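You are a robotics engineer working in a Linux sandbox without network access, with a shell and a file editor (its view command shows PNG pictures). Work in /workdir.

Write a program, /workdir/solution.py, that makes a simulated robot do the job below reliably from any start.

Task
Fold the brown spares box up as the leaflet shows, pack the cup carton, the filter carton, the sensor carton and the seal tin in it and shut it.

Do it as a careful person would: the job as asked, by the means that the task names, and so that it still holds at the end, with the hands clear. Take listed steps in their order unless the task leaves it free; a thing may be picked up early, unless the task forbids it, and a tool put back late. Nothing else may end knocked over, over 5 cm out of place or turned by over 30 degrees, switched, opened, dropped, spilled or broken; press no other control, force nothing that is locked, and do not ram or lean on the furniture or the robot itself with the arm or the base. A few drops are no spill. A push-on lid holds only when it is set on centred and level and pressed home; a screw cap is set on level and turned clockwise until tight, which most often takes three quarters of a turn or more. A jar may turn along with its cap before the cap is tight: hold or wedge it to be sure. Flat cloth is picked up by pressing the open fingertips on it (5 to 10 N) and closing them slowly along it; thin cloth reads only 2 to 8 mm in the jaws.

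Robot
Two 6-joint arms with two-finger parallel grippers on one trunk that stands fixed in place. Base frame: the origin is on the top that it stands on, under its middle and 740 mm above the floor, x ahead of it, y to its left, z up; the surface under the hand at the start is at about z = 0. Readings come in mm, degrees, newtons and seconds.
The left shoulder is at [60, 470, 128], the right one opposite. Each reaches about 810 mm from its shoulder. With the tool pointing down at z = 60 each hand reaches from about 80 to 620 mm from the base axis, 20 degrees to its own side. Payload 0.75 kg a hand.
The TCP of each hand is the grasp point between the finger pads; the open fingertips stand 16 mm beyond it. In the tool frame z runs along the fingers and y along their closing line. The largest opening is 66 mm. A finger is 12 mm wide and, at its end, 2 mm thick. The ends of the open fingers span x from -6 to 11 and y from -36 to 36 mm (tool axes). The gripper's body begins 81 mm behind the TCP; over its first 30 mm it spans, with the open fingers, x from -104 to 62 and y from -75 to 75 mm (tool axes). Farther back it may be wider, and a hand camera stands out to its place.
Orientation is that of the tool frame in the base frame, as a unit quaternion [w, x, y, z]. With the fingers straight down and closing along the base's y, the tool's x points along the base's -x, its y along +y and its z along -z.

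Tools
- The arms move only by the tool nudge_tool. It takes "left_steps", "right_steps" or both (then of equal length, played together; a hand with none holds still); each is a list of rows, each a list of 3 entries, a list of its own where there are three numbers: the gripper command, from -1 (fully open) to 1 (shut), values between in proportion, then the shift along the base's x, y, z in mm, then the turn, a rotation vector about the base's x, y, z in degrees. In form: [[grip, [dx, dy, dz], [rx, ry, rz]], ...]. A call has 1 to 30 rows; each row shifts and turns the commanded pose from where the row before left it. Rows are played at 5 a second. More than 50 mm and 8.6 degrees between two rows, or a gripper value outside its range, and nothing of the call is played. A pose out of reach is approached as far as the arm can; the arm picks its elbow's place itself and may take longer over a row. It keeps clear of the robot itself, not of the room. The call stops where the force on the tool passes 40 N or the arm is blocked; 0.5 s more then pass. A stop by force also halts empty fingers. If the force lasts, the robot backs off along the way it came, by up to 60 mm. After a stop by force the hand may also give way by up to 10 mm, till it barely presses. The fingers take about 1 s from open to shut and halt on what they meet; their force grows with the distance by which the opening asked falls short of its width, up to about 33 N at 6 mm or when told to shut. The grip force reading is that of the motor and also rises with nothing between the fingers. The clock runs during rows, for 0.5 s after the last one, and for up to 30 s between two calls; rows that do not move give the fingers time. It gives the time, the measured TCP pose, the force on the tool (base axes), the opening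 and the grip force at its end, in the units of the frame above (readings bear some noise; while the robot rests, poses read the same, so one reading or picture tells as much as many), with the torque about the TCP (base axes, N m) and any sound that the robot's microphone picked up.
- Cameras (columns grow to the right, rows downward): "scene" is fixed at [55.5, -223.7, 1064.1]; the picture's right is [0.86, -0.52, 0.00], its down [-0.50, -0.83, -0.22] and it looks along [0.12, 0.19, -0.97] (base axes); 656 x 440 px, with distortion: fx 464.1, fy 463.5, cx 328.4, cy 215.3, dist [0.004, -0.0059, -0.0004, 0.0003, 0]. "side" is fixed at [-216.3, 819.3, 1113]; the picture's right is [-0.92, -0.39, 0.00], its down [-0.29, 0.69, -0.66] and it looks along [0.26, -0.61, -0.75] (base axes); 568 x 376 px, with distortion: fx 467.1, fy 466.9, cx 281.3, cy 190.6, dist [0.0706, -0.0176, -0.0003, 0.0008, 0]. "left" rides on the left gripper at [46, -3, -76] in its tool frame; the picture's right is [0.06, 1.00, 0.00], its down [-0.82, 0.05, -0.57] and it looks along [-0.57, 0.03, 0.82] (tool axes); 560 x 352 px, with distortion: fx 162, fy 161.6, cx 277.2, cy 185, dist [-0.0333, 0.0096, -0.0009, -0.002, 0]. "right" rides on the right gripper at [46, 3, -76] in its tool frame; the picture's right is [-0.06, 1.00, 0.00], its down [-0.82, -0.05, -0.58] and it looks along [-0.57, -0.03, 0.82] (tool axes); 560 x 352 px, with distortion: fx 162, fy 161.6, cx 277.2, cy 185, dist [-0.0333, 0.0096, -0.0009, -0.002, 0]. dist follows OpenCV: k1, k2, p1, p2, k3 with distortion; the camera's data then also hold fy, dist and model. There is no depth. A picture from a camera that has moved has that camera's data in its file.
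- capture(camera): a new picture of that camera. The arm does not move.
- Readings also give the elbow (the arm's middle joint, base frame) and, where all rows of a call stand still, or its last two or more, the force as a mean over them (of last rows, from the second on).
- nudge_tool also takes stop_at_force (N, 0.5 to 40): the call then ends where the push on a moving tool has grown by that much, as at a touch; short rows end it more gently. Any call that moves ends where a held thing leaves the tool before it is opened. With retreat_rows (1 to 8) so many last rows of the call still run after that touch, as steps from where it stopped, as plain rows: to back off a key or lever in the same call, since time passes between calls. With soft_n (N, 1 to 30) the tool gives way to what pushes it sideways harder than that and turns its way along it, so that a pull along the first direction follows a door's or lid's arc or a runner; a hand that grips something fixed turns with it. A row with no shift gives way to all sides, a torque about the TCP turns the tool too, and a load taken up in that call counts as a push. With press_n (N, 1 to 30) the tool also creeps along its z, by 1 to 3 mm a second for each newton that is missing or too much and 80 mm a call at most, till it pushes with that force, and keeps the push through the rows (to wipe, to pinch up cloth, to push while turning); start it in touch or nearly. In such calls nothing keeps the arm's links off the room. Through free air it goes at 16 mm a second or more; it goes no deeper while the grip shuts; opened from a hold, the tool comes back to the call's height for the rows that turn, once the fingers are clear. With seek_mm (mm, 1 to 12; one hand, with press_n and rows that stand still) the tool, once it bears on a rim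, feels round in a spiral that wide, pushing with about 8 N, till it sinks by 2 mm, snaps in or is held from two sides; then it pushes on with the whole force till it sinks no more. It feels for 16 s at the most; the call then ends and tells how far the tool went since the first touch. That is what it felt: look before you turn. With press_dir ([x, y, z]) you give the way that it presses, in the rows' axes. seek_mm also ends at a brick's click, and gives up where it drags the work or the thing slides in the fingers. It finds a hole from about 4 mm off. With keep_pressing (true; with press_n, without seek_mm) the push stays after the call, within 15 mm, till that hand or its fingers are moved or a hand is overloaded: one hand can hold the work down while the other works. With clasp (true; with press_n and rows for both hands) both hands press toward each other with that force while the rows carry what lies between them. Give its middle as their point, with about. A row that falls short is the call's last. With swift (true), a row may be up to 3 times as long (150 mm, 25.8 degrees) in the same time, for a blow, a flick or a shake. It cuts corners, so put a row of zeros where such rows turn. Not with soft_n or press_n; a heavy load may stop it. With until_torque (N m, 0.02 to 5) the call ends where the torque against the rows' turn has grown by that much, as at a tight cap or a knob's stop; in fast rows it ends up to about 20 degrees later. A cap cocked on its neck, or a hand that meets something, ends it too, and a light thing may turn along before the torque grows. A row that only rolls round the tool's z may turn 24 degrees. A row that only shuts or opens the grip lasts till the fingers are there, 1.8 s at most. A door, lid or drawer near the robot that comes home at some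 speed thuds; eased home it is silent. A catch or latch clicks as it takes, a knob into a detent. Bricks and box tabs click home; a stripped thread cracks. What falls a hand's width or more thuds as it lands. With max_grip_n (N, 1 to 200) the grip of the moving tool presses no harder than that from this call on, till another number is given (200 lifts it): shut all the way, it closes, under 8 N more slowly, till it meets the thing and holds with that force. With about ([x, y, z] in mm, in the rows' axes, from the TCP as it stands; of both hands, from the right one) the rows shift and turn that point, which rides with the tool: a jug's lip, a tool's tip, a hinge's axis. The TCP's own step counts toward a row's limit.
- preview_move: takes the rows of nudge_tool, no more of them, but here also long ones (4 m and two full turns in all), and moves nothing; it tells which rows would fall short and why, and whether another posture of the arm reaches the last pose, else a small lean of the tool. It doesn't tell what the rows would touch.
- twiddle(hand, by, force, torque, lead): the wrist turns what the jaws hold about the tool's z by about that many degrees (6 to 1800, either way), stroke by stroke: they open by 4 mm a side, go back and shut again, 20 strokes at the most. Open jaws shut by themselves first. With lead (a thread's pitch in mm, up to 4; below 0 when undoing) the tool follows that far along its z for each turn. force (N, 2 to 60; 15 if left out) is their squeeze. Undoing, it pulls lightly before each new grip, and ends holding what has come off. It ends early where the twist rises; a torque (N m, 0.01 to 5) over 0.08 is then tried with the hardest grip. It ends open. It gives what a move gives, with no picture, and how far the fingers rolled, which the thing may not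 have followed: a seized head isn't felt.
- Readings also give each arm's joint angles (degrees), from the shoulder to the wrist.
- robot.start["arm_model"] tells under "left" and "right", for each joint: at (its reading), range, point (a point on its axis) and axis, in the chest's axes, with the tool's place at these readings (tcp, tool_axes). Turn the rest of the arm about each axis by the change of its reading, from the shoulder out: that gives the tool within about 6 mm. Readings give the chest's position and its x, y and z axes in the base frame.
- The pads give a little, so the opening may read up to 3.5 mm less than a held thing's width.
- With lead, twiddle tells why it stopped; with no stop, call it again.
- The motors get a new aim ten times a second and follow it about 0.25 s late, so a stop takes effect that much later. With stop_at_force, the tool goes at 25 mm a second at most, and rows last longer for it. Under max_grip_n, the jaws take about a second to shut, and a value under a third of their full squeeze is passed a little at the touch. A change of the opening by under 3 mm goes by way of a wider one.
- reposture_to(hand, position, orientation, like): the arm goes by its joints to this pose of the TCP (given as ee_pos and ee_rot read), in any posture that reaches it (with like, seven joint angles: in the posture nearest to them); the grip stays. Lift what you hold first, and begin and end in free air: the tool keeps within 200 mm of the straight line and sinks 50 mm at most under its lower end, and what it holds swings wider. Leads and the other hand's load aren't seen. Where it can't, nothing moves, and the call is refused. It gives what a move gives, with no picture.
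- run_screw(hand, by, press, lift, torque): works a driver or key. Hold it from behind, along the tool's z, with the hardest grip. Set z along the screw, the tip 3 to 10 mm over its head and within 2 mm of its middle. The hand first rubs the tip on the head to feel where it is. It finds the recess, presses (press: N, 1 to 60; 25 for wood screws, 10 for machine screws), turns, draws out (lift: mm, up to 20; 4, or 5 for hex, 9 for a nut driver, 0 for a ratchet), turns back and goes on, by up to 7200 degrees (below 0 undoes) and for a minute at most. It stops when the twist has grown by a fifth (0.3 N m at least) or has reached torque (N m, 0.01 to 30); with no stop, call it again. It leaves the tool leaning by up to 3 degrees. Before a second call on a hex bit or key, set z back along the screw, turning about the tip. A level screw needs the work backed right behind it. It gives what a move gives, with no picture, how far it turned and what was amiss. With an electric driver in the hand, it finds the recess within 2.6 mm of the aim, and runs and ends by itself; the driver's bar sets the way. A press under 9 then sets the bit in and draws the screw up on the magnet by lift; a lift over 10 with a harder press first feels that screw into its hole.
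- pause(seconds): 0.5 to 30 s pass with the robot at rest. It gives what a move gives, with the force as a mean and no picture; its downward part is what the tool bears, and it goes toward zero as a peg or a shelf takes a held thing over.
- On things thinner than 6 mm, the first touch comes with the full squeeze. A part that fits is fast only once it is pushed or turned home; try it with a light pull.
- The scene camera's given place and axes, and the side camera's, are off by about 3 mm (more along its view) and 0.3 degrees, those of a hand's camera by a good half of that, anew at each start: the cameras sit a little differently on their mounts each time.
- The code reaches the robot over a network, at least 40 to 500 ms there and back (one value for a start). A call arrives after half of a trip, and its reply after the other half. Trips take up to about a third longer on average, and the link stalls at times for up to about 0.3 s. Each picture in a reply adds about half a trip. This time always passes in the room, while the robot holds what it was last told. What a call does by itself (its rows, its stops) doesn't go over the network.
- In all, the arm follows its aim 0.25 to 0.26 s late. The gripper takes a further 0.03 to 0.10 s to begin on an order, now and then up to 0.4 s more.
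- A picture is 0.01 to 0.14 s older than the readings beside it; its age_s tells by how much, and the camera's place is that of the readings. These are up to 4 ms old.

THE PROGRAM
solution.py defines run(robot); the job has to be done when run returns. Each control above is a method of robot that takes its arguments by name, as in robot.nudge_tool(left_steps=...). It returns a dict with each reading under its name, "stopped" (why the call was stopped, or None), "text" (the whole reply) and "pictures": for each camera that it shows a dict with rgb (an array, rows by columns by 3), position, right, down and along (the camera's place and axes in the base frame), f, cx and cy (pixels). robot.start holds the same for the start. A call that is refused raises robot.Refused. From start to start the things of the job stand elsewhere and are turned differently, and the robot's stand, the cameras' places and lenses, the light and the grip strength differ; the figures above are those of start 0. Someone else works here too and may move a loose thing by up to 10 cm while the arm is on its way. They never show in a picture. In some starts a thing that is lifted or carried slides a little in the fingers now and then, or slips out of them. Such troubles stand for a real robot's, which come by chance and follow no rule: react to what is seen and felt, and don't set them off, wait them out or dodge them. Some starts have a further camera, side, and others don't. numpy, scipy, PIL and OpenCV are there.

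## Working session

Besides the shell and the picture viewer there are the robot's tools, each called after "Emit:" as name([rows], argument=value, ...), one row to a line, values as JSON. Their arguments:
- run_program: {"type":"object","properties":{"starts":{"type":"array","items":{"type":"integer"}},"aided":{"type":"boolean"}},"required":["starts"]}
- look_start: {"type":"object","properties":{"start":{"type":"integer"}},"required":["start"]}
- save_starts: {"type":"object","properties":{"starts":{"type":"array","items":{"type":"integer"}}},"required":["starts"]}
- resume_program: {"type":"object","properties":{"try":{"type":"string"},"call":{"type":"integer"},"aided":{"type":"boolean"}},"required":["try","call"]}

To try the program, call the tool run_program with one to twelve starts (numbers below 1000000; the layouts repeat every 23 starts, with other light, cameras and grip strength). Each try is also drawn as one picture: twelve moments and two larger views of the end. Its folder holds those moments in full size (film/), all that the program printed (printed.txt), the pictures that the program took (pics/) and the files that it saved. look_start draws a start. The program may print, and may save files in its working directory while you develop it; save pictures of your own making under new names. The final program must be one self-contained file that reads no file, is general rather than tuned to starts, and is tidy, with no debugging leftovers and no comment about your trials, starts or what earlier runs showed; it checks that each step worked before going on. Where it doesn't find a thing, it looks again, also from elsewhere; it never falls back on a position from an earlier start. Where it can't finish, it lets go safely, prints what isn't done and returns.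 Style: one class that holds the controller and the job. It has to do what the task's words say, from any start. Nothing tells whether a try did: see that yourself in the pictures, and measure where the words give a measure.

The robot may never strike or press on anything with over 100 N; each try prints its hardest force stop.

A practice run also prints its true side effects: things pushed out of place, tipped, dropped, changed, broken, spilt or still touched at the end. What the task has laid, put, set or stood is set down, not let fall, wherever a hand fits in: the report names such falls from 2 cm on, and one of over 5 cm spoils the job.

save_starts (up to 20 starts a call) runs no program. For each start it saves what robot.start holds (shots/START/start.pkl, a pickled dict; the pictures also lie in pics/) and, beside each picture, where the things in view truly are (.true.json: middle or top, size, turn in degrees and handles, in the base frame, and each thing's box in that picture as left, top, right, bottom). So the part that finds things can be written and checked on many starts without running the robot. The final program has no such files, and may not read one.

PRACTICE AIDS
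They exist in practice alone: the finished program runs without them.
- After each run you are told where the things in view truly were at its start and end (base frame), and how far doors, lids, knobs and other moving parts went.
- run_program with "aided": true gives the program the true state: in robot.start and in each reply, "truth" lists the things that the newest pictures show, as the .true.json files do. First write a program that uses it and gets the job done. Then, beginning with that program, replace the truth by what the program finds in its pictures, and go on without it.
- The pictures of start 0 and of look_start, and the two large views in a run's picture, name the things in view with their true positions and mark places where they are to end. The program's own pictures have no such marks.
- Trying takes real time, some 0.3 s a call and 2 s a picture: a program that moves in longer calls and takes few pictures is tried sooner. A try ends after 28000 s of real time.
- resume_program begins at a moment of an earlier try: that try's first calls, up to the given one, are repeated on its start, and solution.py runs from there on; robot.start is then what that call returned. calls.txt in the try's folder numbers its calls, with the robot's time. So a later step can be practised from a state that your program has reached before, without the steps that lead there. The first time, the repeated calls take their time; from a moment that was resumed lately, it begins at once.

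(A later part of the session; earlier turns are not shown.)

```bash
cd /workdir; cat src/c_see.py src/c_zfind.py
```

```text
    # ------------------------------------------------------------------ pictures

    def view_of(self, name, picture):
        """A picture with its camera's data, in the working frame."""
        rgb, cx, dist = picture["rgb"], picture["cx"], np.array(picture.get("dist", np.zeros(5)), float)
        position = np.array(picture["position"], float)
        rotation = Rotation.from_matrix(np.array([picture["right"], picture["down"], picture["along"]]).T).as_matrix()
        if self.mirrored:
            rgb, cx, dist = rgb[:, ::-1], rgb.shape[1] - 1 - cx, dist * [1, 1, 1, -1, 1]
            position, rotation = MIRROR @ position, MIRROR @ rotation @ np.diag([-1.0, 1.0, 1.0])
        view = {"name": name, "dist": dist, "position": position, "rotation": rotation, "jolt": np.zeros(6),
                "focus": np.array([picture["f"], picture.get("fy", picture["f"])]), "middle": np.array([cx, picture["cy"]]),
                "joints": dict(self.joints)}
        if name in HANDS:
            tcp, axes = self.chain(name, self.joints[name])[:2]
            view.update(position=axes.T @ (position - tcp), rotation=axes.T @ rotation)
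        rgb = cv2.GaussianBlur(np.ascontiguousarray(rgb, np.float32), (0, 0), 0.6)
        rgb = rgb * self.gain(view, rgb)
        light = rgb.mean(2)
        red, green = (rgb[..., 0] - rgb[..., 1]) / (light + 20.0), (rgb[..., 1] - rgb[..., 2]) / (light + 20.0)
        brown = red + 0.3 * green
        card = 1.0 * ((brown > 0.16) & (light > 40.0)) - 1.0 * ((brown < 0.12) & (light > 115.0))
        view.update(rgb=rgb, light=light, red=red, green=green, brown=brown, card=card)
        return view

    def gain(self, view, rgb):
        """Gains that give the table its usual colour, from the first picture of this camera that shows enough of it."""
        name = self.real(view["name"])
        if name not in self.gains:
            pixels = self.project(view, self.camera(view), np.array(list(product(range(0, 340, 8), range(-400, 400, 8), [0.0]))))
            colours = np.stack([self.sample(rgb[..., band], pixels, 0.0) for band in range(3)], 1)
            colours = colours[colours.mean(1) > max(70.0, 0.7 * np.percentile(colours.mean(1), 95))]
            if len(colours) < 300:
                return 1.0
            order = np.argsort(colours[:, 0] / colours[:, 1])
            self.gains[name] = TABLE / np.median(colours[order[len(order) // 20:len(order) // 4]], 0)
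        return self.gains[name]

    def capture(self, name):
        return self.view_of(name, self.robot.capture(camera=self.real(name))["pictures"][self.real(name)])

    def camera(self, view, state=None):
        """True place and axes of the camera that took a picture."""
        state = self.state if state is None else state
        name = view["name"]
        error = state[SLOT[name]][-6:]
        position, rotation = view["position"] + error[:3], turn(error[3:]) @ view["rotation"]
        if name in HANDS:
            tcp, axes = self.tool(name, view["joints"][name], state)
            position, rotation = tcp + axes @ position, axes @ rotation
        return position + view["jolt"][:3], turn(view["jolt"][3:]) @ rotation

    @staticmethod
    def project(view, camera, points):
        """Pixels of points; NaN for points far outside the field of view."""
        local = (points - camera[0]) @ camera[1]
        depth = np.where(local[..., 2] > 5.0, local[..., 2], np.nan)
        x, y = local[..., 0] / depth, local[..., 1] / depth
        k, r2 = view["dist"], x * x + y * y
        scale = 1.0 + k[0] * np.minimum(r2, 5.0) + k[1] * np.minimum(r2, 5.0) ** 2
        return np.stack([x * scale + 2 * k[2] * x * y + k[3] * (r2 + 2 * x * x),
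                         y * scale + k[2] * (r2 + 2 * y * y) + 2 * k[3] * x * y], -1) * view["focus"] + view["middle"]

    @staticmethod
    def sample(image, pixels, outside=np.nan):
        pixels = np.nan_to_num(pixels, nan=-9.0)
        return map_coordinates(image, [pixels[..., 1], pixels[..., 0]], order=1, cval=outside)

    # ------------------------------------------------------------------ the model of the box

    @staticmethod
    def outline(name):
        _, a, b, rest = PANELS[name]
        return np.array([a, b] + rest)

    def edge_points(self):
        """Points along every panel's outline: panel, place on the blank, outward direction."""
        panel, points, normals = [], [], []
        for index, name in enumerate(PANELS):
            corners = self.outline(name)
            for a, b in zip(corners, np.roll(corners, -1, 0)):
                length = np.linalg.norm(b - a)
                if length > 12.0:
                    along = (b - a) / length
                    for distance in np.linspace(3.0, length - 3.0, int(length / 4.5)):
                        panel.append(index)
                        points.append([*(a + along * distance), CARD / 2])
                        normals.append([along[1], -along[0], 0.0])
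        return np.array(panel), np.array(points), np.array(normals)

    def frames(self, state=None, local=False):
        """For each panel the shift and rotation that take its points on the blank to where they are."""
        state = self.state if state is None else state
        frames = {"floor": (np.zeros(3), np.eye(3)) if local else self.box_pose(state)}
        for name in CREASES:
            parent, a, b, _ = PANELS[name]
            pivot = np.array([*a, CARD / 2])
            fold = turn(unit([b[0] - a[0], b[1] - a[1], 0.0]) * state[SLOT[name][0]])
            shift, rotation = frames[parent]
            frames[name] = (shift + rotation @ (pivot - fold @ pivot), rotation @ fold)
        return frames

    def hits(self, frames, eye, targets):
        """Per panel and sight line, how far along the line from the eye to the target it is met (inf if not)."""
        reach = np.full((len(PANELS), len(targets)), np.inf)
        for index, name in enumerate(PANELS):
            shift, rotation = frames[name]
            start, lines = (eye - shift) @ rotation, (targets - eye) @ rotation
            corners = self.outline(name)
            sides = np.roll(corners, -1, 0) - corners
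            normals = np.stack([sides[:, 1], -sides[:, 0]], 1)
            slopes = np.concatenate([lines[:, :2] @ normals.T, lines[:, 2:], -lines[:, 2:]], 1)
            gaps = np.concatenate([((corners - start[:2]) * normals).sum(1), [CARD - start[2], start[2]]])
            cuts = gaps / np.where(np.abs(slopes) < 1e-9, 1e-9, slopes)
            enter = np.where(slopes <= -1e-9, cuts, 0.0).max(1)
            leave = np.where(slopes > -1e-9, cuts, np.inf).min(1)
            reach[index] = np.where(enter < leave, enter, np.inf)
        return reach

    def placed(self, frames):
        """The edge points where they now are, and the rotation of the panel of each."""
        panel, points, _ = self.edges
        shifts, rotations = (np.array([frames[name][part] for name in PANELS])[panel] for part in (0, 1))
        return shifts + np.einsum("nij,nj->ni", rotations, points), rotations

    def silhouette(self, view, state):
        """The pixels of a picture that the box should cover."""
        points, rotations = self.placed(self.frames(state))
        pixels = self.project(view, self.camera(view, state), points[:, None] + rotations[:, None, :, 2] * [[-CARD / 2], [CARD / 2]])
        mask = np.zeros(view["light"].shape, np.uint8)
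        for index in range(len(PANELS)):
            mine = pixels[(self.edges[0] == index)[:, None] & np.isfinite(pixels[..., 0])]
            if len(mine) > 2:
                cv2.fillConvexPoly(mask, cv2.convexHull(np.int32(4 * np.clip(mine, -4000, 4000))), 1, shift=2)
        return mask > 0

    def seen_edges(self, view, state):
        """The model's edge points that a camera sees, with their pixels, outward directions and what lies behind."""
        camera, frames = self.camera(view, state), self.frames(state)
        panel, (points, rotations) = self.edges[0], self.placed(frames)
        normals, faces = np.einsum("nij,nj->ni", rotations, self.edges[2]), rotations[:, :, 2]
        along = np.cross(faces, normals)
        across = unit(np.cross(along, points - camera[0]))
        across *= np.sign((across * normals).sum(1))[:, None]
        points = points + faces * (CARD / 2 * np.sign((across * faces).sum(1)))[:, None]
        pixels = self.project(view, camera, points)
        height, width = view["light"].shape
        keep = np.all((pixels > 2) & (pixels < [width - 3, height - 3]), 1)
        panel, points, along, across, pixels = panel[keep], points[keep], along[keep], across[keep], pixels[keep]
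        grain = np.linalg.norm(points - camera[0], axis=1)[:, None] / view["focus"][0]
        behind = self.hits(frames, camera[0], points + across * np.maximum(2.0 * grain, 1.5)).min(0)
        tangent = unit(self.project(view, camera, points + along) - pixels)
        outward = np.stack([tangent[:, 1], -tangent[:, 0]], 1)
        outward *= np.sign(((self.project(view, camera, points + across) - pixels) * outward).sum(1))[:, None]
        return {"panel": panel, "points": points, "pixels": pixels, "outward": outward, "behind": behind,
                "camera": camera, "frames": frames}

    def edge_offsets(self, view, edges, radius):
        """How far out along its normal the card truly ends at each edge point, and whether that was seen."""
        steps = np.arange(-radius - 1.5, radius + 1.6, 0.5)
        lines = edges["pixels"][:, None] + steps[None, :, None] * edges["outward"][:, None]
        brown, light = self.sample(view["brown"], lines), self.sample(view["light"], lines, 0.0)
        drop = np.nan_to_num(brown[:, :-6] - brown[:, 6:])
        drop[np.minimum(light[:, :-6], light[:, 6:]) < 62.0] = 0.0
        best = drop.argmax(1)
        found = (drop.max(1) > 0.08) & (best > 0) & (best < drop.shape[1] - 1) & np.isinf(edges["behind"])
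        best, rows = np.clip(best, 1, drop.shape[1] - 2), np.arange(len(best))
        a, b, c = drop[rows, best - 1], drop[rows, best], drop[rows, best + 1]
        return steps[3:-3][best] + 0.25 * (a - c) / np.minimum(a - 2 * b + c, -1e-6), found

    def edge_slopes(self, view, edges, state):
        """Change of each edge point's pixel along its normal with the state, and with a jolt of the camera."""
        camera, points, frames = edges["camera"], edges["points"], edges["frames"]
        slope = np.stack([((self.project(view, camera, points + 0.1 * axis) - edges["pixels"]) * edges["outward"]).sum(1)
                          for axis in np.eye(3)], 1) / 0.1
        by_camera = -np.concatenate([slope, np.radians(np.cross(points - camera[0], slope))], 1)
        by_state = np.zeros((len(points), len(state)))
        for index in SLOT[view["name"]]:
            moved = self.camera(view, state + 0.01 * (np.arange(len(state)) == index))
            by_state[:, index] = by_camera @ np.concatenate([moved[0] - camera[0], turn_of(moved[1] @ camera[1].T)]) / 0.01
        by_state[:, SLOT["box"][:2]] = slope[:, :2]
        by_state[:, SLOT["box"][2]] = np.radians(np.cross(points - frames["floor"][0], slope))[:, 2]
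        for index, name in enumerate(PANELS):
            mine = edges["panel"] == index
            while name != "floor":
                parent, a, b, _ = PANELS[name]
                shift, rotation = frames[name]
                lever = np.cross(points[mine] - shift - rotation @ [*a, CARD / 2], slope[mine])
                by_state[mine, SLOT[name][0]] = np.radians(lever @ rotation @ unit([b[0] - a[0], b[1] - a[1], 0.0]))
                name = parent
        return by_state, by_camera

    def fit(self, views, radii=(8, 5, 3, 2)):
        """Fits the state to the card's edges in these pictures, looking for them within so many pixels."""
        size = len(self.state)
        total = size + 6 * len(views)
        prior = np.zeros((total, total))
        prior[:size, :size] = np.linalg.inv(self.cover)
        jolts = [[0.7] * 3 + [0.15] * 3 if view["name"] in HANDS else [0.5] * 3 + [0.02] * 3 for view in views]
        prior[size:, size:] = np.diag(1.0 / np.ravel(jolts) ** 2)
        change = np.zeros(total)
        for radius in radii:
            slopes, offsets = [], []
            state = self.state + change[:size]
            for index, view in enumerate(views):
                view["jolt"] = change[size + 6 * index:size + 6 * index + 6]
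                edges = self.seen_edges(view, state)
                offset, found = self.edge_offsets(view, edges, radius)
                by_state, by_camera = self.edge_slopes(view, edges, state)
                slope = np.zeros((len(offset), total))
                slope[:, :size], slope[:, size + 6 * index:size + 6 * index + 6] = by_state, by_camera
                slopes.append(slope[found])
                offsets.append(offset[found])
                view["matched"] = (edges, offset, found)
            slope, offset = np.nan_to_num(np.concatenate(slopes)), np.concatenate(offsets)
            step, noise = np.zeros(total), max(1.0, radius / 2.5)
            for scale in (3.0, 2.0, 1.5, 1.0, 1.0, 1.0):
                weight = 1.0 / (1.0 + ((offset - slope @ step) / (scale * noise)) ** 2) ** 2 / (1.3 * noise) ** 2
                information = prior + slope.T @ (slope * weight[:, None])
                step = np.linalg.solve(information, slope.T @ (weight * offset) - prior @ change)
            change += step
        self.state = self.state + change[:size]
        self.cover = np.linalg.inv(information)[:size, :size]

    def loosen(self, **spreads):
        """Allows for things having moved."""
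        for name, spread in spreads.items():
            slot = SLOT[name]
            self.cover[slot, slot] += np.square(spread)

    def mismatch(self, views):
        """The share of the box's silhouette in which the pictures show something else."""
        covered = np.concatenate([view["card"][self.silhouette(view, self.state)] for view in views])
        return ((covered < 0).sum() + 1) / ((covered != 0).sum() + 1)

    def measure(self, views, name):
        """Tries a crease at all angles. Gives whether one of them suits the pictures much better than the assumed one."""
        shift, rotation = self.frames()[name]
        middle = shift + rotation @ [*PANELS[name][1], 0.0] / 2 + rotation @ [*PANELS[name][2], 0.0] / 2
        grains = [max(np.linalg.norm(self.camera(view)[0] - middle), 120.0) / view["focus"][0] for view in views]

        def area(angle):
            state = self.shaped({name: angle})
            return sum(view["card"][self.silhouette(view, state)].sum() * grain ** 2 for view, grain in zip(views, grains))

        best = max(np.arange(0.0, 112.0, 3.0), key=area)
        better = abs(best - self.angle(name)) > 4.0 and area(best) > area(self.angle(name)) + 250.0 * len(views)
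        if better:
            self.assume({name: best})
        return better

    def look(self, *hands, doubtful=()):
        """Fits the estimate to new pictures; the doubtful creases may stand at any angle. Gives how far the box has moved."""
        fixed = [self.capture(name) for name in (self.fixed if doubtful or not hands else self.fixed[:1])]
        views = fixed + [self.capture(hand) for hand in hands]
        self.loosen(box=[4.0, 4.0, 1.5], **{hand: WANDER for hand in hands},
                    **{name: [6.0 if name in doubtful else 1.5] for name in CREASES if name in doubtful or self.angle(name) > 5.0})
        start, cover = self.state.copy(), self.cover

        def refit(angles, pose):
            self.state, self.cover = start.copy(), cover
            self.assume({**angles, "box": pose})
            self.fit(views)

        self.fit(views)
        for _ in range(2):
            if any([self.measure(views, name) for name in doubtful]):
                refit({name: self.angle(name) for name in doubtful}, start[SLOT["box"]])
        mismatch, kept = self.mismatch(fixed), (self.state, self.cover)
        if mismatch > 0.07:
            refit({name: self.angle(name) for name in doubtful}, self.find_box(fixed)[1])
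            if self.mismatch(fixed) > 0.8 * mismatch:
                self.state, self.cover = kept
        return self.offset(self.state[SLOT["box"]], start[SLOT["box"]])

    @staticmethod
    def offset(pose, other):
        """How far the corners of the box lie apart in two poses, roughly."""
        return np.hypot(np.linalg.norm(pose[:2] - other[:2]), 2.5 * (pose[2] - other[2]))

    # ------------------------------------------------------------------ finding things

    def locate(self, views, evidence, solids, near, reach, yaws, grain):
        """Where on the table, within reach of a point, solids cover most evidence: (share of a full match, x, y, yaw).

        Solids are (weight, corners) and are painted one over the other as the cameras would see them."""
        def shadows(eye, yaw):
            for weight, corners in solids:
                points = corners @ about(2, np.radians(yaw)).T + [*near, 0.0]
                yield weight, eye[:2] + (points - eye)[:, :2] * eye[2] / np.maximum(eye[2] - points[:, 2:], 0.3 * eye[2]) - near

        scores, full = 0.0, 0.0
        for view, image in zip(views, evidence):
            camera = self.camera(view)
            half = int(max(np.abs(shadow).max() for yaw in yaws for _, shadow in shadows(camera[0], yaw)) / grain) + 2
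            axis = grain * np.arange(-half - int(reach / grain), half + int(reach / grain) + 1)
            ground = np.stack(np.meshgrid(near[0] + axis, near[1] + axis, [0.0]), -1)[:, :, 0]
            plan = self.sample(image, self.project(view, camera, ground), 0.0).astype(np.float32)
            stamps = np.zeros((len(yaws), 2 * half + 1, 2 * half + 1), np.float32)
            for stamp, yaw in zip(stamps, yaws):
                for weight, shadow in shadows(camera[0], yaw):
                    cv2.fillConvexPoly(stamp, cv2.convexHull(np.int32(16 * (shadow / grain + half))), weight, shift=4)
            scores = scores + np.array([cv2.matchTemplate(plan, stamp, cv2.TM_CCORR) for stamp in stamps])
            full = full + np.abs(stamps).sum((1, 2))[:, None, None]
        scores = scores / full
        turned, row, column = np.unravel_index(scores.argmax(), scores.shape)
        return (float(scores.max()), *(near + grain * (np.array([column, row]) - int(reach / grain))), yaws[turned])

    def find_box(self, views):
        """Looks for the box, in the shape that it is thought to have, all over the table."""
        panels = [shift + np.array([[*corner, z] for corner in self.outline(name) for z in (0.0, CARD)]) @ rotation.T
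                  for name, (shift, rotation) in self.frames(local=True).items()]
        ring = np.array([[-14.0, -14.0, 0.0], [14.0, -14.0, 0.0], [14.0, 14.0, 0.0], [-14.0, 14.0, 0.0]])
        solids = [(-1.0, (panel[:, None] + ring).reshape(-1, 3)) for panel in panels] + [(1.0, panel) for panel in panels]
        evidence = [view["card"] for view in views]
        _, x, y, yaw = self.locate(views, evidence, solids, np.array([180.0, 0.0]), 260.0, np.arange(-180, 180, 5), 5.0)
        share, *pose = self.locate(views, evidence, solids, np.array([x, y]), 30.0, yaw + np.arange(-6, 7), 2.0)
        return share, np.array(pose)

    def find_leaflet(self, views):
        """Finds the foot of the leaflet, a white board that leans back by 30 degrees."""
        def board(half, low, high):
            return np.array([[x, y, 0.0] for x in (-half, half) for y in (low, high)]) @ turn([60, 0, 0]).T

        front = np.array([[x, y, 0.0] for x in (-235.0, 235.0) for y in (-25.0, 0.0)])
        solids = [(-1.0, np.vstack([front, board(235.0, 0.0, 150.0)])), (1.0, board(210.0, 0.0, 150.0)), (0.3, board(190.0, 20.0, 150.0))]
        evidence = [(view["light"] > 110.0) * np.where(view["brown"] > 0.14, -0.3, np.clip((view["red"] + 0.01) / 0.02, -1.0, 1.0))
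                    for view in views]
        _, x, y, yaw = self.locate(views, evidence, solids, np.array([150.0, 0.0]), 340.0, np.arange(-180, 180, 5), 6.0)
        share, x, y, yaw = self.locate(views, evidence, solids, np.array([x, y]), 50.0, yaw + np.arange(-6, 7), 2.5)
        if share > 0.15:
            self.leaflet = (np.array([x, y, 0.0]), turn([0, 0, yaw]) @ turn([60, 0, 0]))
        return share

    @staticmethod
    def colour_of(name, view):
        """For each pixel how much it looks like a spare, from -1 to 1."""
        light = view["light"]
        red, green = (view[band] * (light + 20.0) / 170.0 for band in ("red", "green"))
        tests = {"cup carton": [(-red - green - 0.21) / 0.1],
                 "seal tin": [(-red - 0.14) / 0.05, (green + 0.05) / 0.05],
                 "sensor carton": [(green - 1.5 * red - 0.04) / 0.04, (green - 0.2) / 0.06, (red + 0.03) / 0.03],
                 "filter carton": [(light - 110.0) / 25.0, (red + 0.07) / 0.02, (red - green + 0.085) / 0.03, (0.08 - green) / 0.04]}
        return np.maximum(np.clip(np.min(tests[name], 0), -1.0, 1.0), np.clip((light - 210.0) / 20.0, -1.0, 0.3))

    def find_spare(self, name, views, near, reach):
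        """Looks for a spare near a point: (share of a full match, middle, yaw, size as it lies)."""
        def solid(size, margin):
            if name == "seal tin":
                plan = [(size[0] / 2 + margin) * np.array([np.cos(a), np.sin(a)]) for a in np.radians(range(0, 360, 20))]
            else:
                plan = [(np.array(size[:2]) / 2 + margin) * corner for corner in product((-1, 1), (-1, 1))]
            return np.array([[*corner, z] for corner in plan for z in (TRAY, TRAY + size[2])])

        evidence, size = [self.colour_of(name, view) for view in views], SPARES[name]
        solids = [(-1.0, solid(size, 8.0)), (1.0, solid(size, 0.0))]
        _, x, y, yaw = self.locate(views, evidence, solids, near, reach, [0] if name == "seal tin" else np.arange(0, 180, 15), 3.0)
        for _ in range(2):
            share, x, y, yaw = self.locate(views, evidence, solids, np.array([x, y]), 14.0,
                                           [0] if name == "seal tin" else yaw + np.arange(-12, 13, 2), 1.0)
        return share, np.array([x, y]), yaw
```

```bash
cd /workdir; cat src/d_room.py src/d_zseat.py
```

```text
    # ------------------------------------------------------------------ room to move

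    def balls(self, hand, q, opening):
        """Middles and radii of balls that enclose a hand and its arm, the fingers' first."""
        position, rotation = self.tool(hand, q)
        shoulder, elbow, wrist = self.chain(hand, q)[2][1:4]
        fingers = [(FINGER + [0, opening / 2, 0, 0]) * [1, side, 1, 1] for side in (1, -1)]
        own = np.vstack(fingers + [PALM])
        crank = shoulder + about(2, SIGN[hand] * q[0]) @ about(1, q[1]) @ [0.0, 0.0, 300.0]
        links = np.vstack([np.linspace(wrist, elbow, 7)[1:], np.linspace(crank, shoulder, 5)[:-1]])
        return np.vstack([position + own[:, :3] @ rotation.T, links]), np.concatenate([own[:, 3], np.full(len(links), 36.0)])

    @staticmethod
    def apart(one, other):
        """Least distance between two sets of balls."""
        return (cdist(one[0], other[0]) - one[1][:, None] - other[1]).min()

    def off_card(self, balls, frames, but=()):
        """Least distance of balls from the panels of the box."""
        least = np.inf
        for name, (shift, rotation) in frames.items():
            if name not in but:
                local, corners = (balls[0] - shift) @ rotation, self.outline(name)
                sides = np.roll(corners, -1, 0) - corners
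                beside = ((local[:, None, :2] - corners) * unit(sides[:, ::-1] * [1, -1])).sum(2).max(1)
                above = np.abs(local[:, 2] - CARD / 2) - CARD / 2
                least = min(least, (np.hypot(np.maximum(beside, 0.0), np.maximum(above, 0.0)) - balls[1]).min())
        return least

    def off_room(self, balls):
        """Least distance of an arm's balls from the wall, the camera's pole, the leaflet and, but for the fingers, the table and the spares."""
        middles, radii = balls
        pole = np.hypot(middles[:, 0], middles[:, 1])
        gaps = [590.0 + middles[:, 1], pole - 22.0,
                np.hypot(np.maximum(pole - 48.0, 0.0), np.maximum(middles[:, 2] - 35.0, 0.0))]
        if self.leaflet is not None:
            local = (middles - self.leaflet[0]) @ self.leaflet[1]
            gaps.append(np.linalg.norm(local - np.clip(local, [-210.0, 0.0, -200.0], [210.0, 305.0, 0.0]), axis=1))
        below = [middles[:, 2]] + [np.hypot(np.maximum(np.linalg.norm(middles[:, :2] - middle, axis=1) - 32.0, 0.0),
                                            np.maximum(middles[:, 2] - 26.0, 0.0)) for middle, _ in self.spares.values()]
        return min((np.min(gaps, 0) - radii).min(), (np.min(below, 0) - radii)[2 * len(FINGER):].min())

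    def posture(self, hand, stop, anyway=False, near=UPRIGHT):
        """Joint readings for a stop; where it is out of reach None, unless they are wanted anyway."""
        position, rotation = self.place(*stop[:4])
        q = self.solve(hand, position, rotation, near)
        return q if anyway or self.within_reach(q) and np.linalg.norm(self.tool(hand, q)[0] - position) < 0.5 else None

    def swept(self, hand, stops):
        """The arm's balls at each of these stops, or None where they cannot be reached one from the other."""
        swept, q = [], None
        for stop in stops:
            before, q = q, self.posture(hand, stop, near=UPRIGHT if q is None else q)
            if q is None or before is not None and np.abs(q - before).max() > 2.5:
                return None
            swept.append(self.balls(hand, q, stop.opening))
        return swept

    def travel(self, hand, q, opening=None):
        """Takes an arm to these joint readings by the shortest of a few ways that is clear of everything."""
        opening = self.grip[hand] if opening is None else opening
        other, frames = self.balls(OTHER[hand], self.joints[OTHER[hand]], self.width[OTHER[hand]]), self.frames()

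        def room(posture):
            balls = self.balls(hand, posture, opening)
            return min(self.apart(balls, other), self.off_room(balls), self.off_card(balls, frames), balls[0][:, 2].min())

        def moved(posture, back, shift):
            position, rotation = self.chain(hand, posture)[:2]
            return self.inverse(hand, position - back * rotation[:, 2] + shift, rotation, posture)

        start, chance = self.goal[hand], np.random.default_rng(0)
        ways = [[]] + [[moved(start, a, [0, 0, b]), moved(q, c, [0, 0, d])] for a, b, c, d in (
            (0, 40, 0, 40), (0, 0, 80, 0), (80, 0, 0, 0), (0, 90, 0, 0), (0, 0, 0, 90), (60, 0, 80, 0), (0, 90, 0, 90), (0, 150, 0, 150))]
        for count in range(150):
            ends = [moved(end, chance.uniform(0, 120), chance.uniform([-70, -70, 0], [70, 70, 120])) for end in (start, q)]
            middle = np.append(REST[:3], ends[count % 2][3:]) + chance.normal(0.0, 0.15, 6)
            ways.append([ends[0], middle, ends[1]] if count % 3 == 2 else ends)
        wanted, best = min(18.0, room(start) - 1.0, room(q) - 1.0), (-np.inf, None)
        for way in filter(lambda way: all(map(self.within_reach, way)), ways):
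            legs, least = list(zip([start] + way, way + [q])), np.inf
            for posture in chance.permutation([a + (b - a) * share for a, b in legs for share in
                                               np.linspace(0.0, 1.0, int(np.abs(b - a) @ [22, 22, 22, 8, 8, 5]) + 2)]):
                least = min(least, room(posture))
                if least <= best[0]:
                    break
            best = max(best, (least, legs), key=lambda entry: entry[0])
            if least >= wanted:
                break
        if best[0] < min(room(start) - 1.0, -3.0):
            raise Trouble(f"no clear way for the {self.real(hand)} arm")
        self.pushing[hand] = np.zeros(3)
        self.play({hand: [(posture, opening, np.zeros(3)) for a, b in best[1] for posture in self.swing(hand, a, b)]}, True)

    # ------------------------------------------------------------------ holding the box down

    def let_go(self, hand):
        """Takes a hand off the card that it holds down."""
        if hand in self.holding:
            stop = self.holding.pop(hand)
            stop = stop._replace(point=self.fingertip(hand))
            self.move(hand, [stop, stop._replace(point=stop.point + [0.0, 0.0, 8.0])], 4.0)
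            self.move(hand, [stop._replace(point=stop.point + [0.0, 0.0, 8.0] - 55.0 * stop.rotation[:, 2])], 25.0, True)

    def release(self, hand, opening=30.0):
        """Opens the fingers where they are and draws them back."""
        stop = self.here(hand, opening)
        self.move(hand, [stop, stop], max_grip_n=200)
        self.move(hand, [stop._replace(point=stop.point - 55.0 * stop.rotation[:, 2])], 20.0, True)

    def withdraw(self, hand, waist=52.0):
        self.let_go(hand)
        self.travel(hand, np.array([np.radians(waist), *REST[1:5], np.clip(self.goal[hand][5], -1.6, 1.6)]))

    def off_shapes(self, balls, shapes):
        """Least distance of an arm, but for its fingertips, from the walls of the box in each of these shapes."""
        keep = np.arange(len(balls[1])) % len(FINGER) + np.arange(len(balls[1])) // (2 * len(FINGER)) * 9 > 0
        return min(self.off_card((balls[0][keep], balls[1][keep]), self.frames(self.shaped(shape)), ("floor",)) for shape in shapes)

    def homeward(self, hand, spot, tilt, swing, roll):
        """Orientation of a tool over a spot whose body leans toward the arm's foot, or by the swing to one side of it."""
        origin, yaw = self.box_pose()
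        home = yaw.T @ ([60.0, -470.0 * SIGN[hand], 0.0] - origin)
        bearing = np.degrees(np.arctan2(home[1] - spot[1], home[0] - spot[0]))
        return turn([0, 0, bearing + swing]) @ turn([0, tilt, 0]) @ turn([0, 0, roll - swing]) @ turn([180, 0, 0])

    def holds(self, hand, spots, shapes):
        """Ways in which a hand can press on one of these spots with its shut fingers: (stop, balls, room)."""
        found = []
        for spot, tilt, swing, roll in product(spots, (15, 25, 35), (0, -40, 40), (0, -45, 45, -90, 90, -135, 135)):
            stop = Stop(np.array([*spot, CARD + 0.1 * tilt]), self.homeward(hand, spot, tilt, swing, roll), 0, 0.0)
            swept = self.swept(hand, [stop._replace(point=stop.point - 60.0 * stop.rotation[:, 2]), stop])
            if swept:
                found.append((stop, swept[1], min(*map(self.off_room, swept), self.off_shapes(swept[1], shapes))))
        return found

    def choose(self, hand, plans, spots, shapes):
        """The key of the plan with the most room and the other hand's hold for it; None where that hand may stay."""
        helper, options = OTHER[hand], []
        for key, plan in plans.items():
            swept = self.swept(hand, plan)
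            if swept:
                room = min(*map(self.off_room, swept), 3.0 * self.off_card(swept[0], self.frames()))
                options.append((key, tuple(map(np.concatenate, zip(*swept))), room))

        def best(holds):
            return max(((min(room, hold_room, self.apart(balls, hold_balls), 25.0) + 0.01 * min(room, 60.0), key, stop)
                        for key, balls, room in options for stop, hold_balls, hold_room in holds),
                       key=lambda entry: entry[0], default=(-np.inf, None, None))

        room, key, stop = best([(None, self.balls(helper, self.joints[helper], self.width[helper]), np.inf)])
        if spots and not (helper in self.holding and room > 8.0 and cdist([self.fingertip(helper)[:2]], spots).min() < 12.0):
            room, key, stop = best(self.holds(helper, spots, shapes))
        self.log("choose", hand, np.round(room), key, stop and stop.point[:2])
        if room < -5.0:
            raise Trouble(f"the {self.real(hand)} hand has no room for its work")
        return key, stop

    def hold(self, hand, stop, force=22.0):
        """Presses the card down with the shut fingers and stays there."""
        self.let_go(hand)
        self.travel(hand, self.posture(hand, stop._replace(point=stop.point - 60.0 * stop.rotation[:, 2]), True), 0.0)
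        self.move(hand, [stop._replace(point=stop.point + [0.0, 0.0, 8.0])], 20.0)
        self.move(hand, [stop, stop._replace(push=(0.0, 0.0, -force))], 4.0)
        self.holding[hand] = stop

    def prepare(self, hand, plan, options=((1,), (-1,)), spots=(), shapes=({},)):
        """Picks among a plan's options, has the other hand hold the card down at one of the spots, goes to
        the plan's start and looks from there. Gives the plan's stops for what it saw."""
        option, hold = self.choose(hand, {option: plan(*option) for option in options}, spots, shapes)
        if hold:
            self.withdraw(hand)
            self.hold(OTHER[hand], hold)
        self.let_go(hand)
        first = plan(*option)[0]
        self.travel(hand, self.posture(hand, first, True), first.opening)
        if self.look(hand) > 25.0:
            raise Trouble("the box has moved")
        return plan(*option)

    def check_grip(self, hand, what, width=CARD):
        """Makes sure that the jaws hold something of this width."""
        if not max(width - 4.5, 0.6) < self.width[hand] < width + 4.0:
            raise Trouble(f"the {self.real(hand)} hand does not hold the {what}")

    # ------------------------------------------------------------------ getting ready

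    def begin(self):
        """Finds out which way the blank lies, and takes over the arms where they stand."""
        pictures = self.robot.start["pictures"]
        share, pose = self.find_box([self.view_of(name, pictures[name]) for name in self.fixed])
        self.mirrored = bool(np.cos(np.radians(pose[2])) < 0.0)
        self.read(self.robot.start)
        views = [self.view_of(name, pictures[name]) for name in self.fixed]
        self.assume({"box": self.find_box(views)[1]})
        self.find_leaflet(views[:1])
        for hand in HANDS:
            self.reposture(hand, self.joints[hand] - np.radians([0.0, 2.0, 0.0, 0.0, 0.0, 0.0]))
        self.park()
        views = [self.capture(name) for name in self.fixed]
        share, pose = self.find_box(views)
        if share < 0.4 or abs(pose[2]) > 90.0:
            raise Trouble("the flat blank is not to be seen")
        self.assume({"box": pose})
        self.fit(views)
        self.survey(views)

    def park(self):
        """Swings both arms aside, the one that is farther in first."""
        for hand in sorted(HANDS, key=lambda hand: -self.goal[hand][0]):
            self.withdraw(hand, 20.0)

    def survey(self, views):
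        """Finds the leaflet and the spares in the fixed cameras' pictures."""
        self.find_leaflet(views[:1])
        for name in SPARES:
            share, middle, yaw = self.find_spare(name, views, np.array([170.0, -170.0]), 320.0)
            if share > 0.35:
                self.spares[name] = (middle, yaw)

    def calibrate(self, hand):
        """Looks at the blank from a few postures, to learn where the hand truly is for its readings."""
        views = []
        for u, tilt, roll in ((0.0, 25, 75), (50.0, 8, 0), (20.0, 20, -75), (20.0, 30, 20)):
            spot = (u, 20.0 - 80.0 * SIGN[hand])
            stop = Stop(np.array([*spot, 125.0]), self.homeward(hand, spot, tilt, 0, roll), 0, OPENING)
            swept = self.swept(hand, [stop])
            if swept and self.off_room(swept[0]) > 25.0 and len(views) < 3:
                self.travel(hand, self.posture(hand, stop), OPENING)
                views.append(self.capture(hand))
        self.withdraw(hand, 20.0)
        if not views or self.look() > 10.0:
            raise Trouble("the blank could not be looked at from near by")
        kept = (self.state, self.cover)
        self.fit(views, (30, 22, 15, 10, 6, 4, 3, 2))
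        if self.mismatch(views) > 0.04:
            self.state, self.cover = kept
            raise Trouble(f"the {self.real(hand)} hand's pictures do not suit the blank")

    def seat(self, y):
        """The pose near this y in which the box has the most room between the pole, the leaflet and the tray."""
        corners = np.array([[*corner, 0.0] for name in PANELS for corner in self.outline(name)])
        corners = corners[(corners[:, 1] > 69.0) | (self.angle("inner") < 45.0) | (np.abs(corners[:, :2]) < [97.0, 72.0]).all(1)]

        def cost(pose):
            points = corners @ about(2, np.radians(pose[2])).T + [*pose[:2], 0.0]
            gaps = [np.hypot(points[:, 0], points[:, 1]).min() - 50.0]
            gaps += [np.linalg.norm(points[:, :2] - middle, axis=1).min() - 55.0 for middle, _ in self.spares.values()]
            if self.leaflet is not None:
                local = (points - self.leaflet[0]) @ self.leaflet[1]
                gaps.append(np.linalg.norm(local - np.clip(local, [-210.0, 0.0, -200.0], [210.0, 305.0, 0.0]), axis=1).min())
            return 6.0 * np.square(np.maximum(18.0 - np.array(gaps), 0.0)).sum() + self.offset(pose, np.array([205.0, y, 0.0])) ** 2

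        return min(map(np.array, product(np.arange(175.0, 226.0, 3.0), y + np.arange(-18.0, 25.0, 6.0), np.arange(-10.0, 11.0, 2.0))), key=cost)

    def slide_blank(self, target):
        """Presses on the blank with both hands and slides it to a pose."""
        start, stops = self.state[SLOT["box"]].copy(), []
        for hand, spots in (("left", [(0.0, 150.0), (45.0, 135.0)]), ("right", [(0.0, -45.0), (40.0, -45.0)])):
            holds = self.holds(hand, spots, [{}])
            self.assume({"box": target})
            ends = [self.swept(hand, [stop, stop._replace(point=stop.point - 60.0 * stop.rotation[:, 2])]) for stop, _, _ in holds]
            self.assume({"box": start})
            rooms = [min(room, *map(self.off_room, end), 30.0) if end else -np.inf for (_, _, room), end in zip(holds, ends)]
            if max(rooms, default=-np.inf) < 0.0:
                raise Trouble("no room to slide the blank")
            stops.append(holds[int(np.argmax(rooms))][0])
        for hand, stop in zip(HANDS, stops):
            self.hold(hand, stop, 10.0)
        for pose in np.linspace(start, target, int(self.offset(start, target) / 25.0) + 2)[1:]:
            before = [self.place(*stop[:4])[0] for stop in stops]
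            self.assume({"box": pose})
            ways = [self.box_pose()[1].T @ unit(self.place(*stop[:4])[0] - old) for stop, old in zip(stops, before)]
            self.move_both(*[stop._replace(push=4.0 * way - [0.0, 0.0, 10.0]) for stop, way in zip(stops, ways)], 6.0)
        for hand in HANDS:
            self.let_go(hand)

    def draw_box(self, target):
        """Pinches the front wall and draws the box to a pose."""
        def plan(closing):
            pinch = Stop(np.array([0.0, -68.2, 28.0]), lean(0, 0, [0, closing, 0]), 0, 0.0)
            return [pinch._replace(point=pinch.point + [0.0, 0.0, 50.0], opening=34.0), pinch._replace(opening=34.0), pinch]

        self.withdraw("left")
        stops = self.prepare("right", plan)
        self.move("right", stops[1:2], 15.0, True)
        self.move("right", stops[2:] * 4)
        self.check_grip("right", "front wall", 10.0)
        self.assume({"box": target})
        self.move("right", stops[2:], 9.0)
        self.settle("right", 2.0)
        self.release("right", 34.0)

    def seat_box(self):
        """Brings the box to where the hands have room for the work that comes next."""
        locked = self.angle("inner") > 45.0
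        target = self.seat(25.0 if locked else 95.0)
        for _ in range(3):
            if self.offset(self.state[SLOT["box"]], target) < 12.0:
                return
            (self.draw_box if locked else self.slide_blank)(target)
            self.loosen(box=[8.0, 8.0, 4.0])
            self.look("right")
        if self.offset(self.state[SLOT["box"]], target) > 25.0:
            raise Trouble("the box does not slide into place")
```

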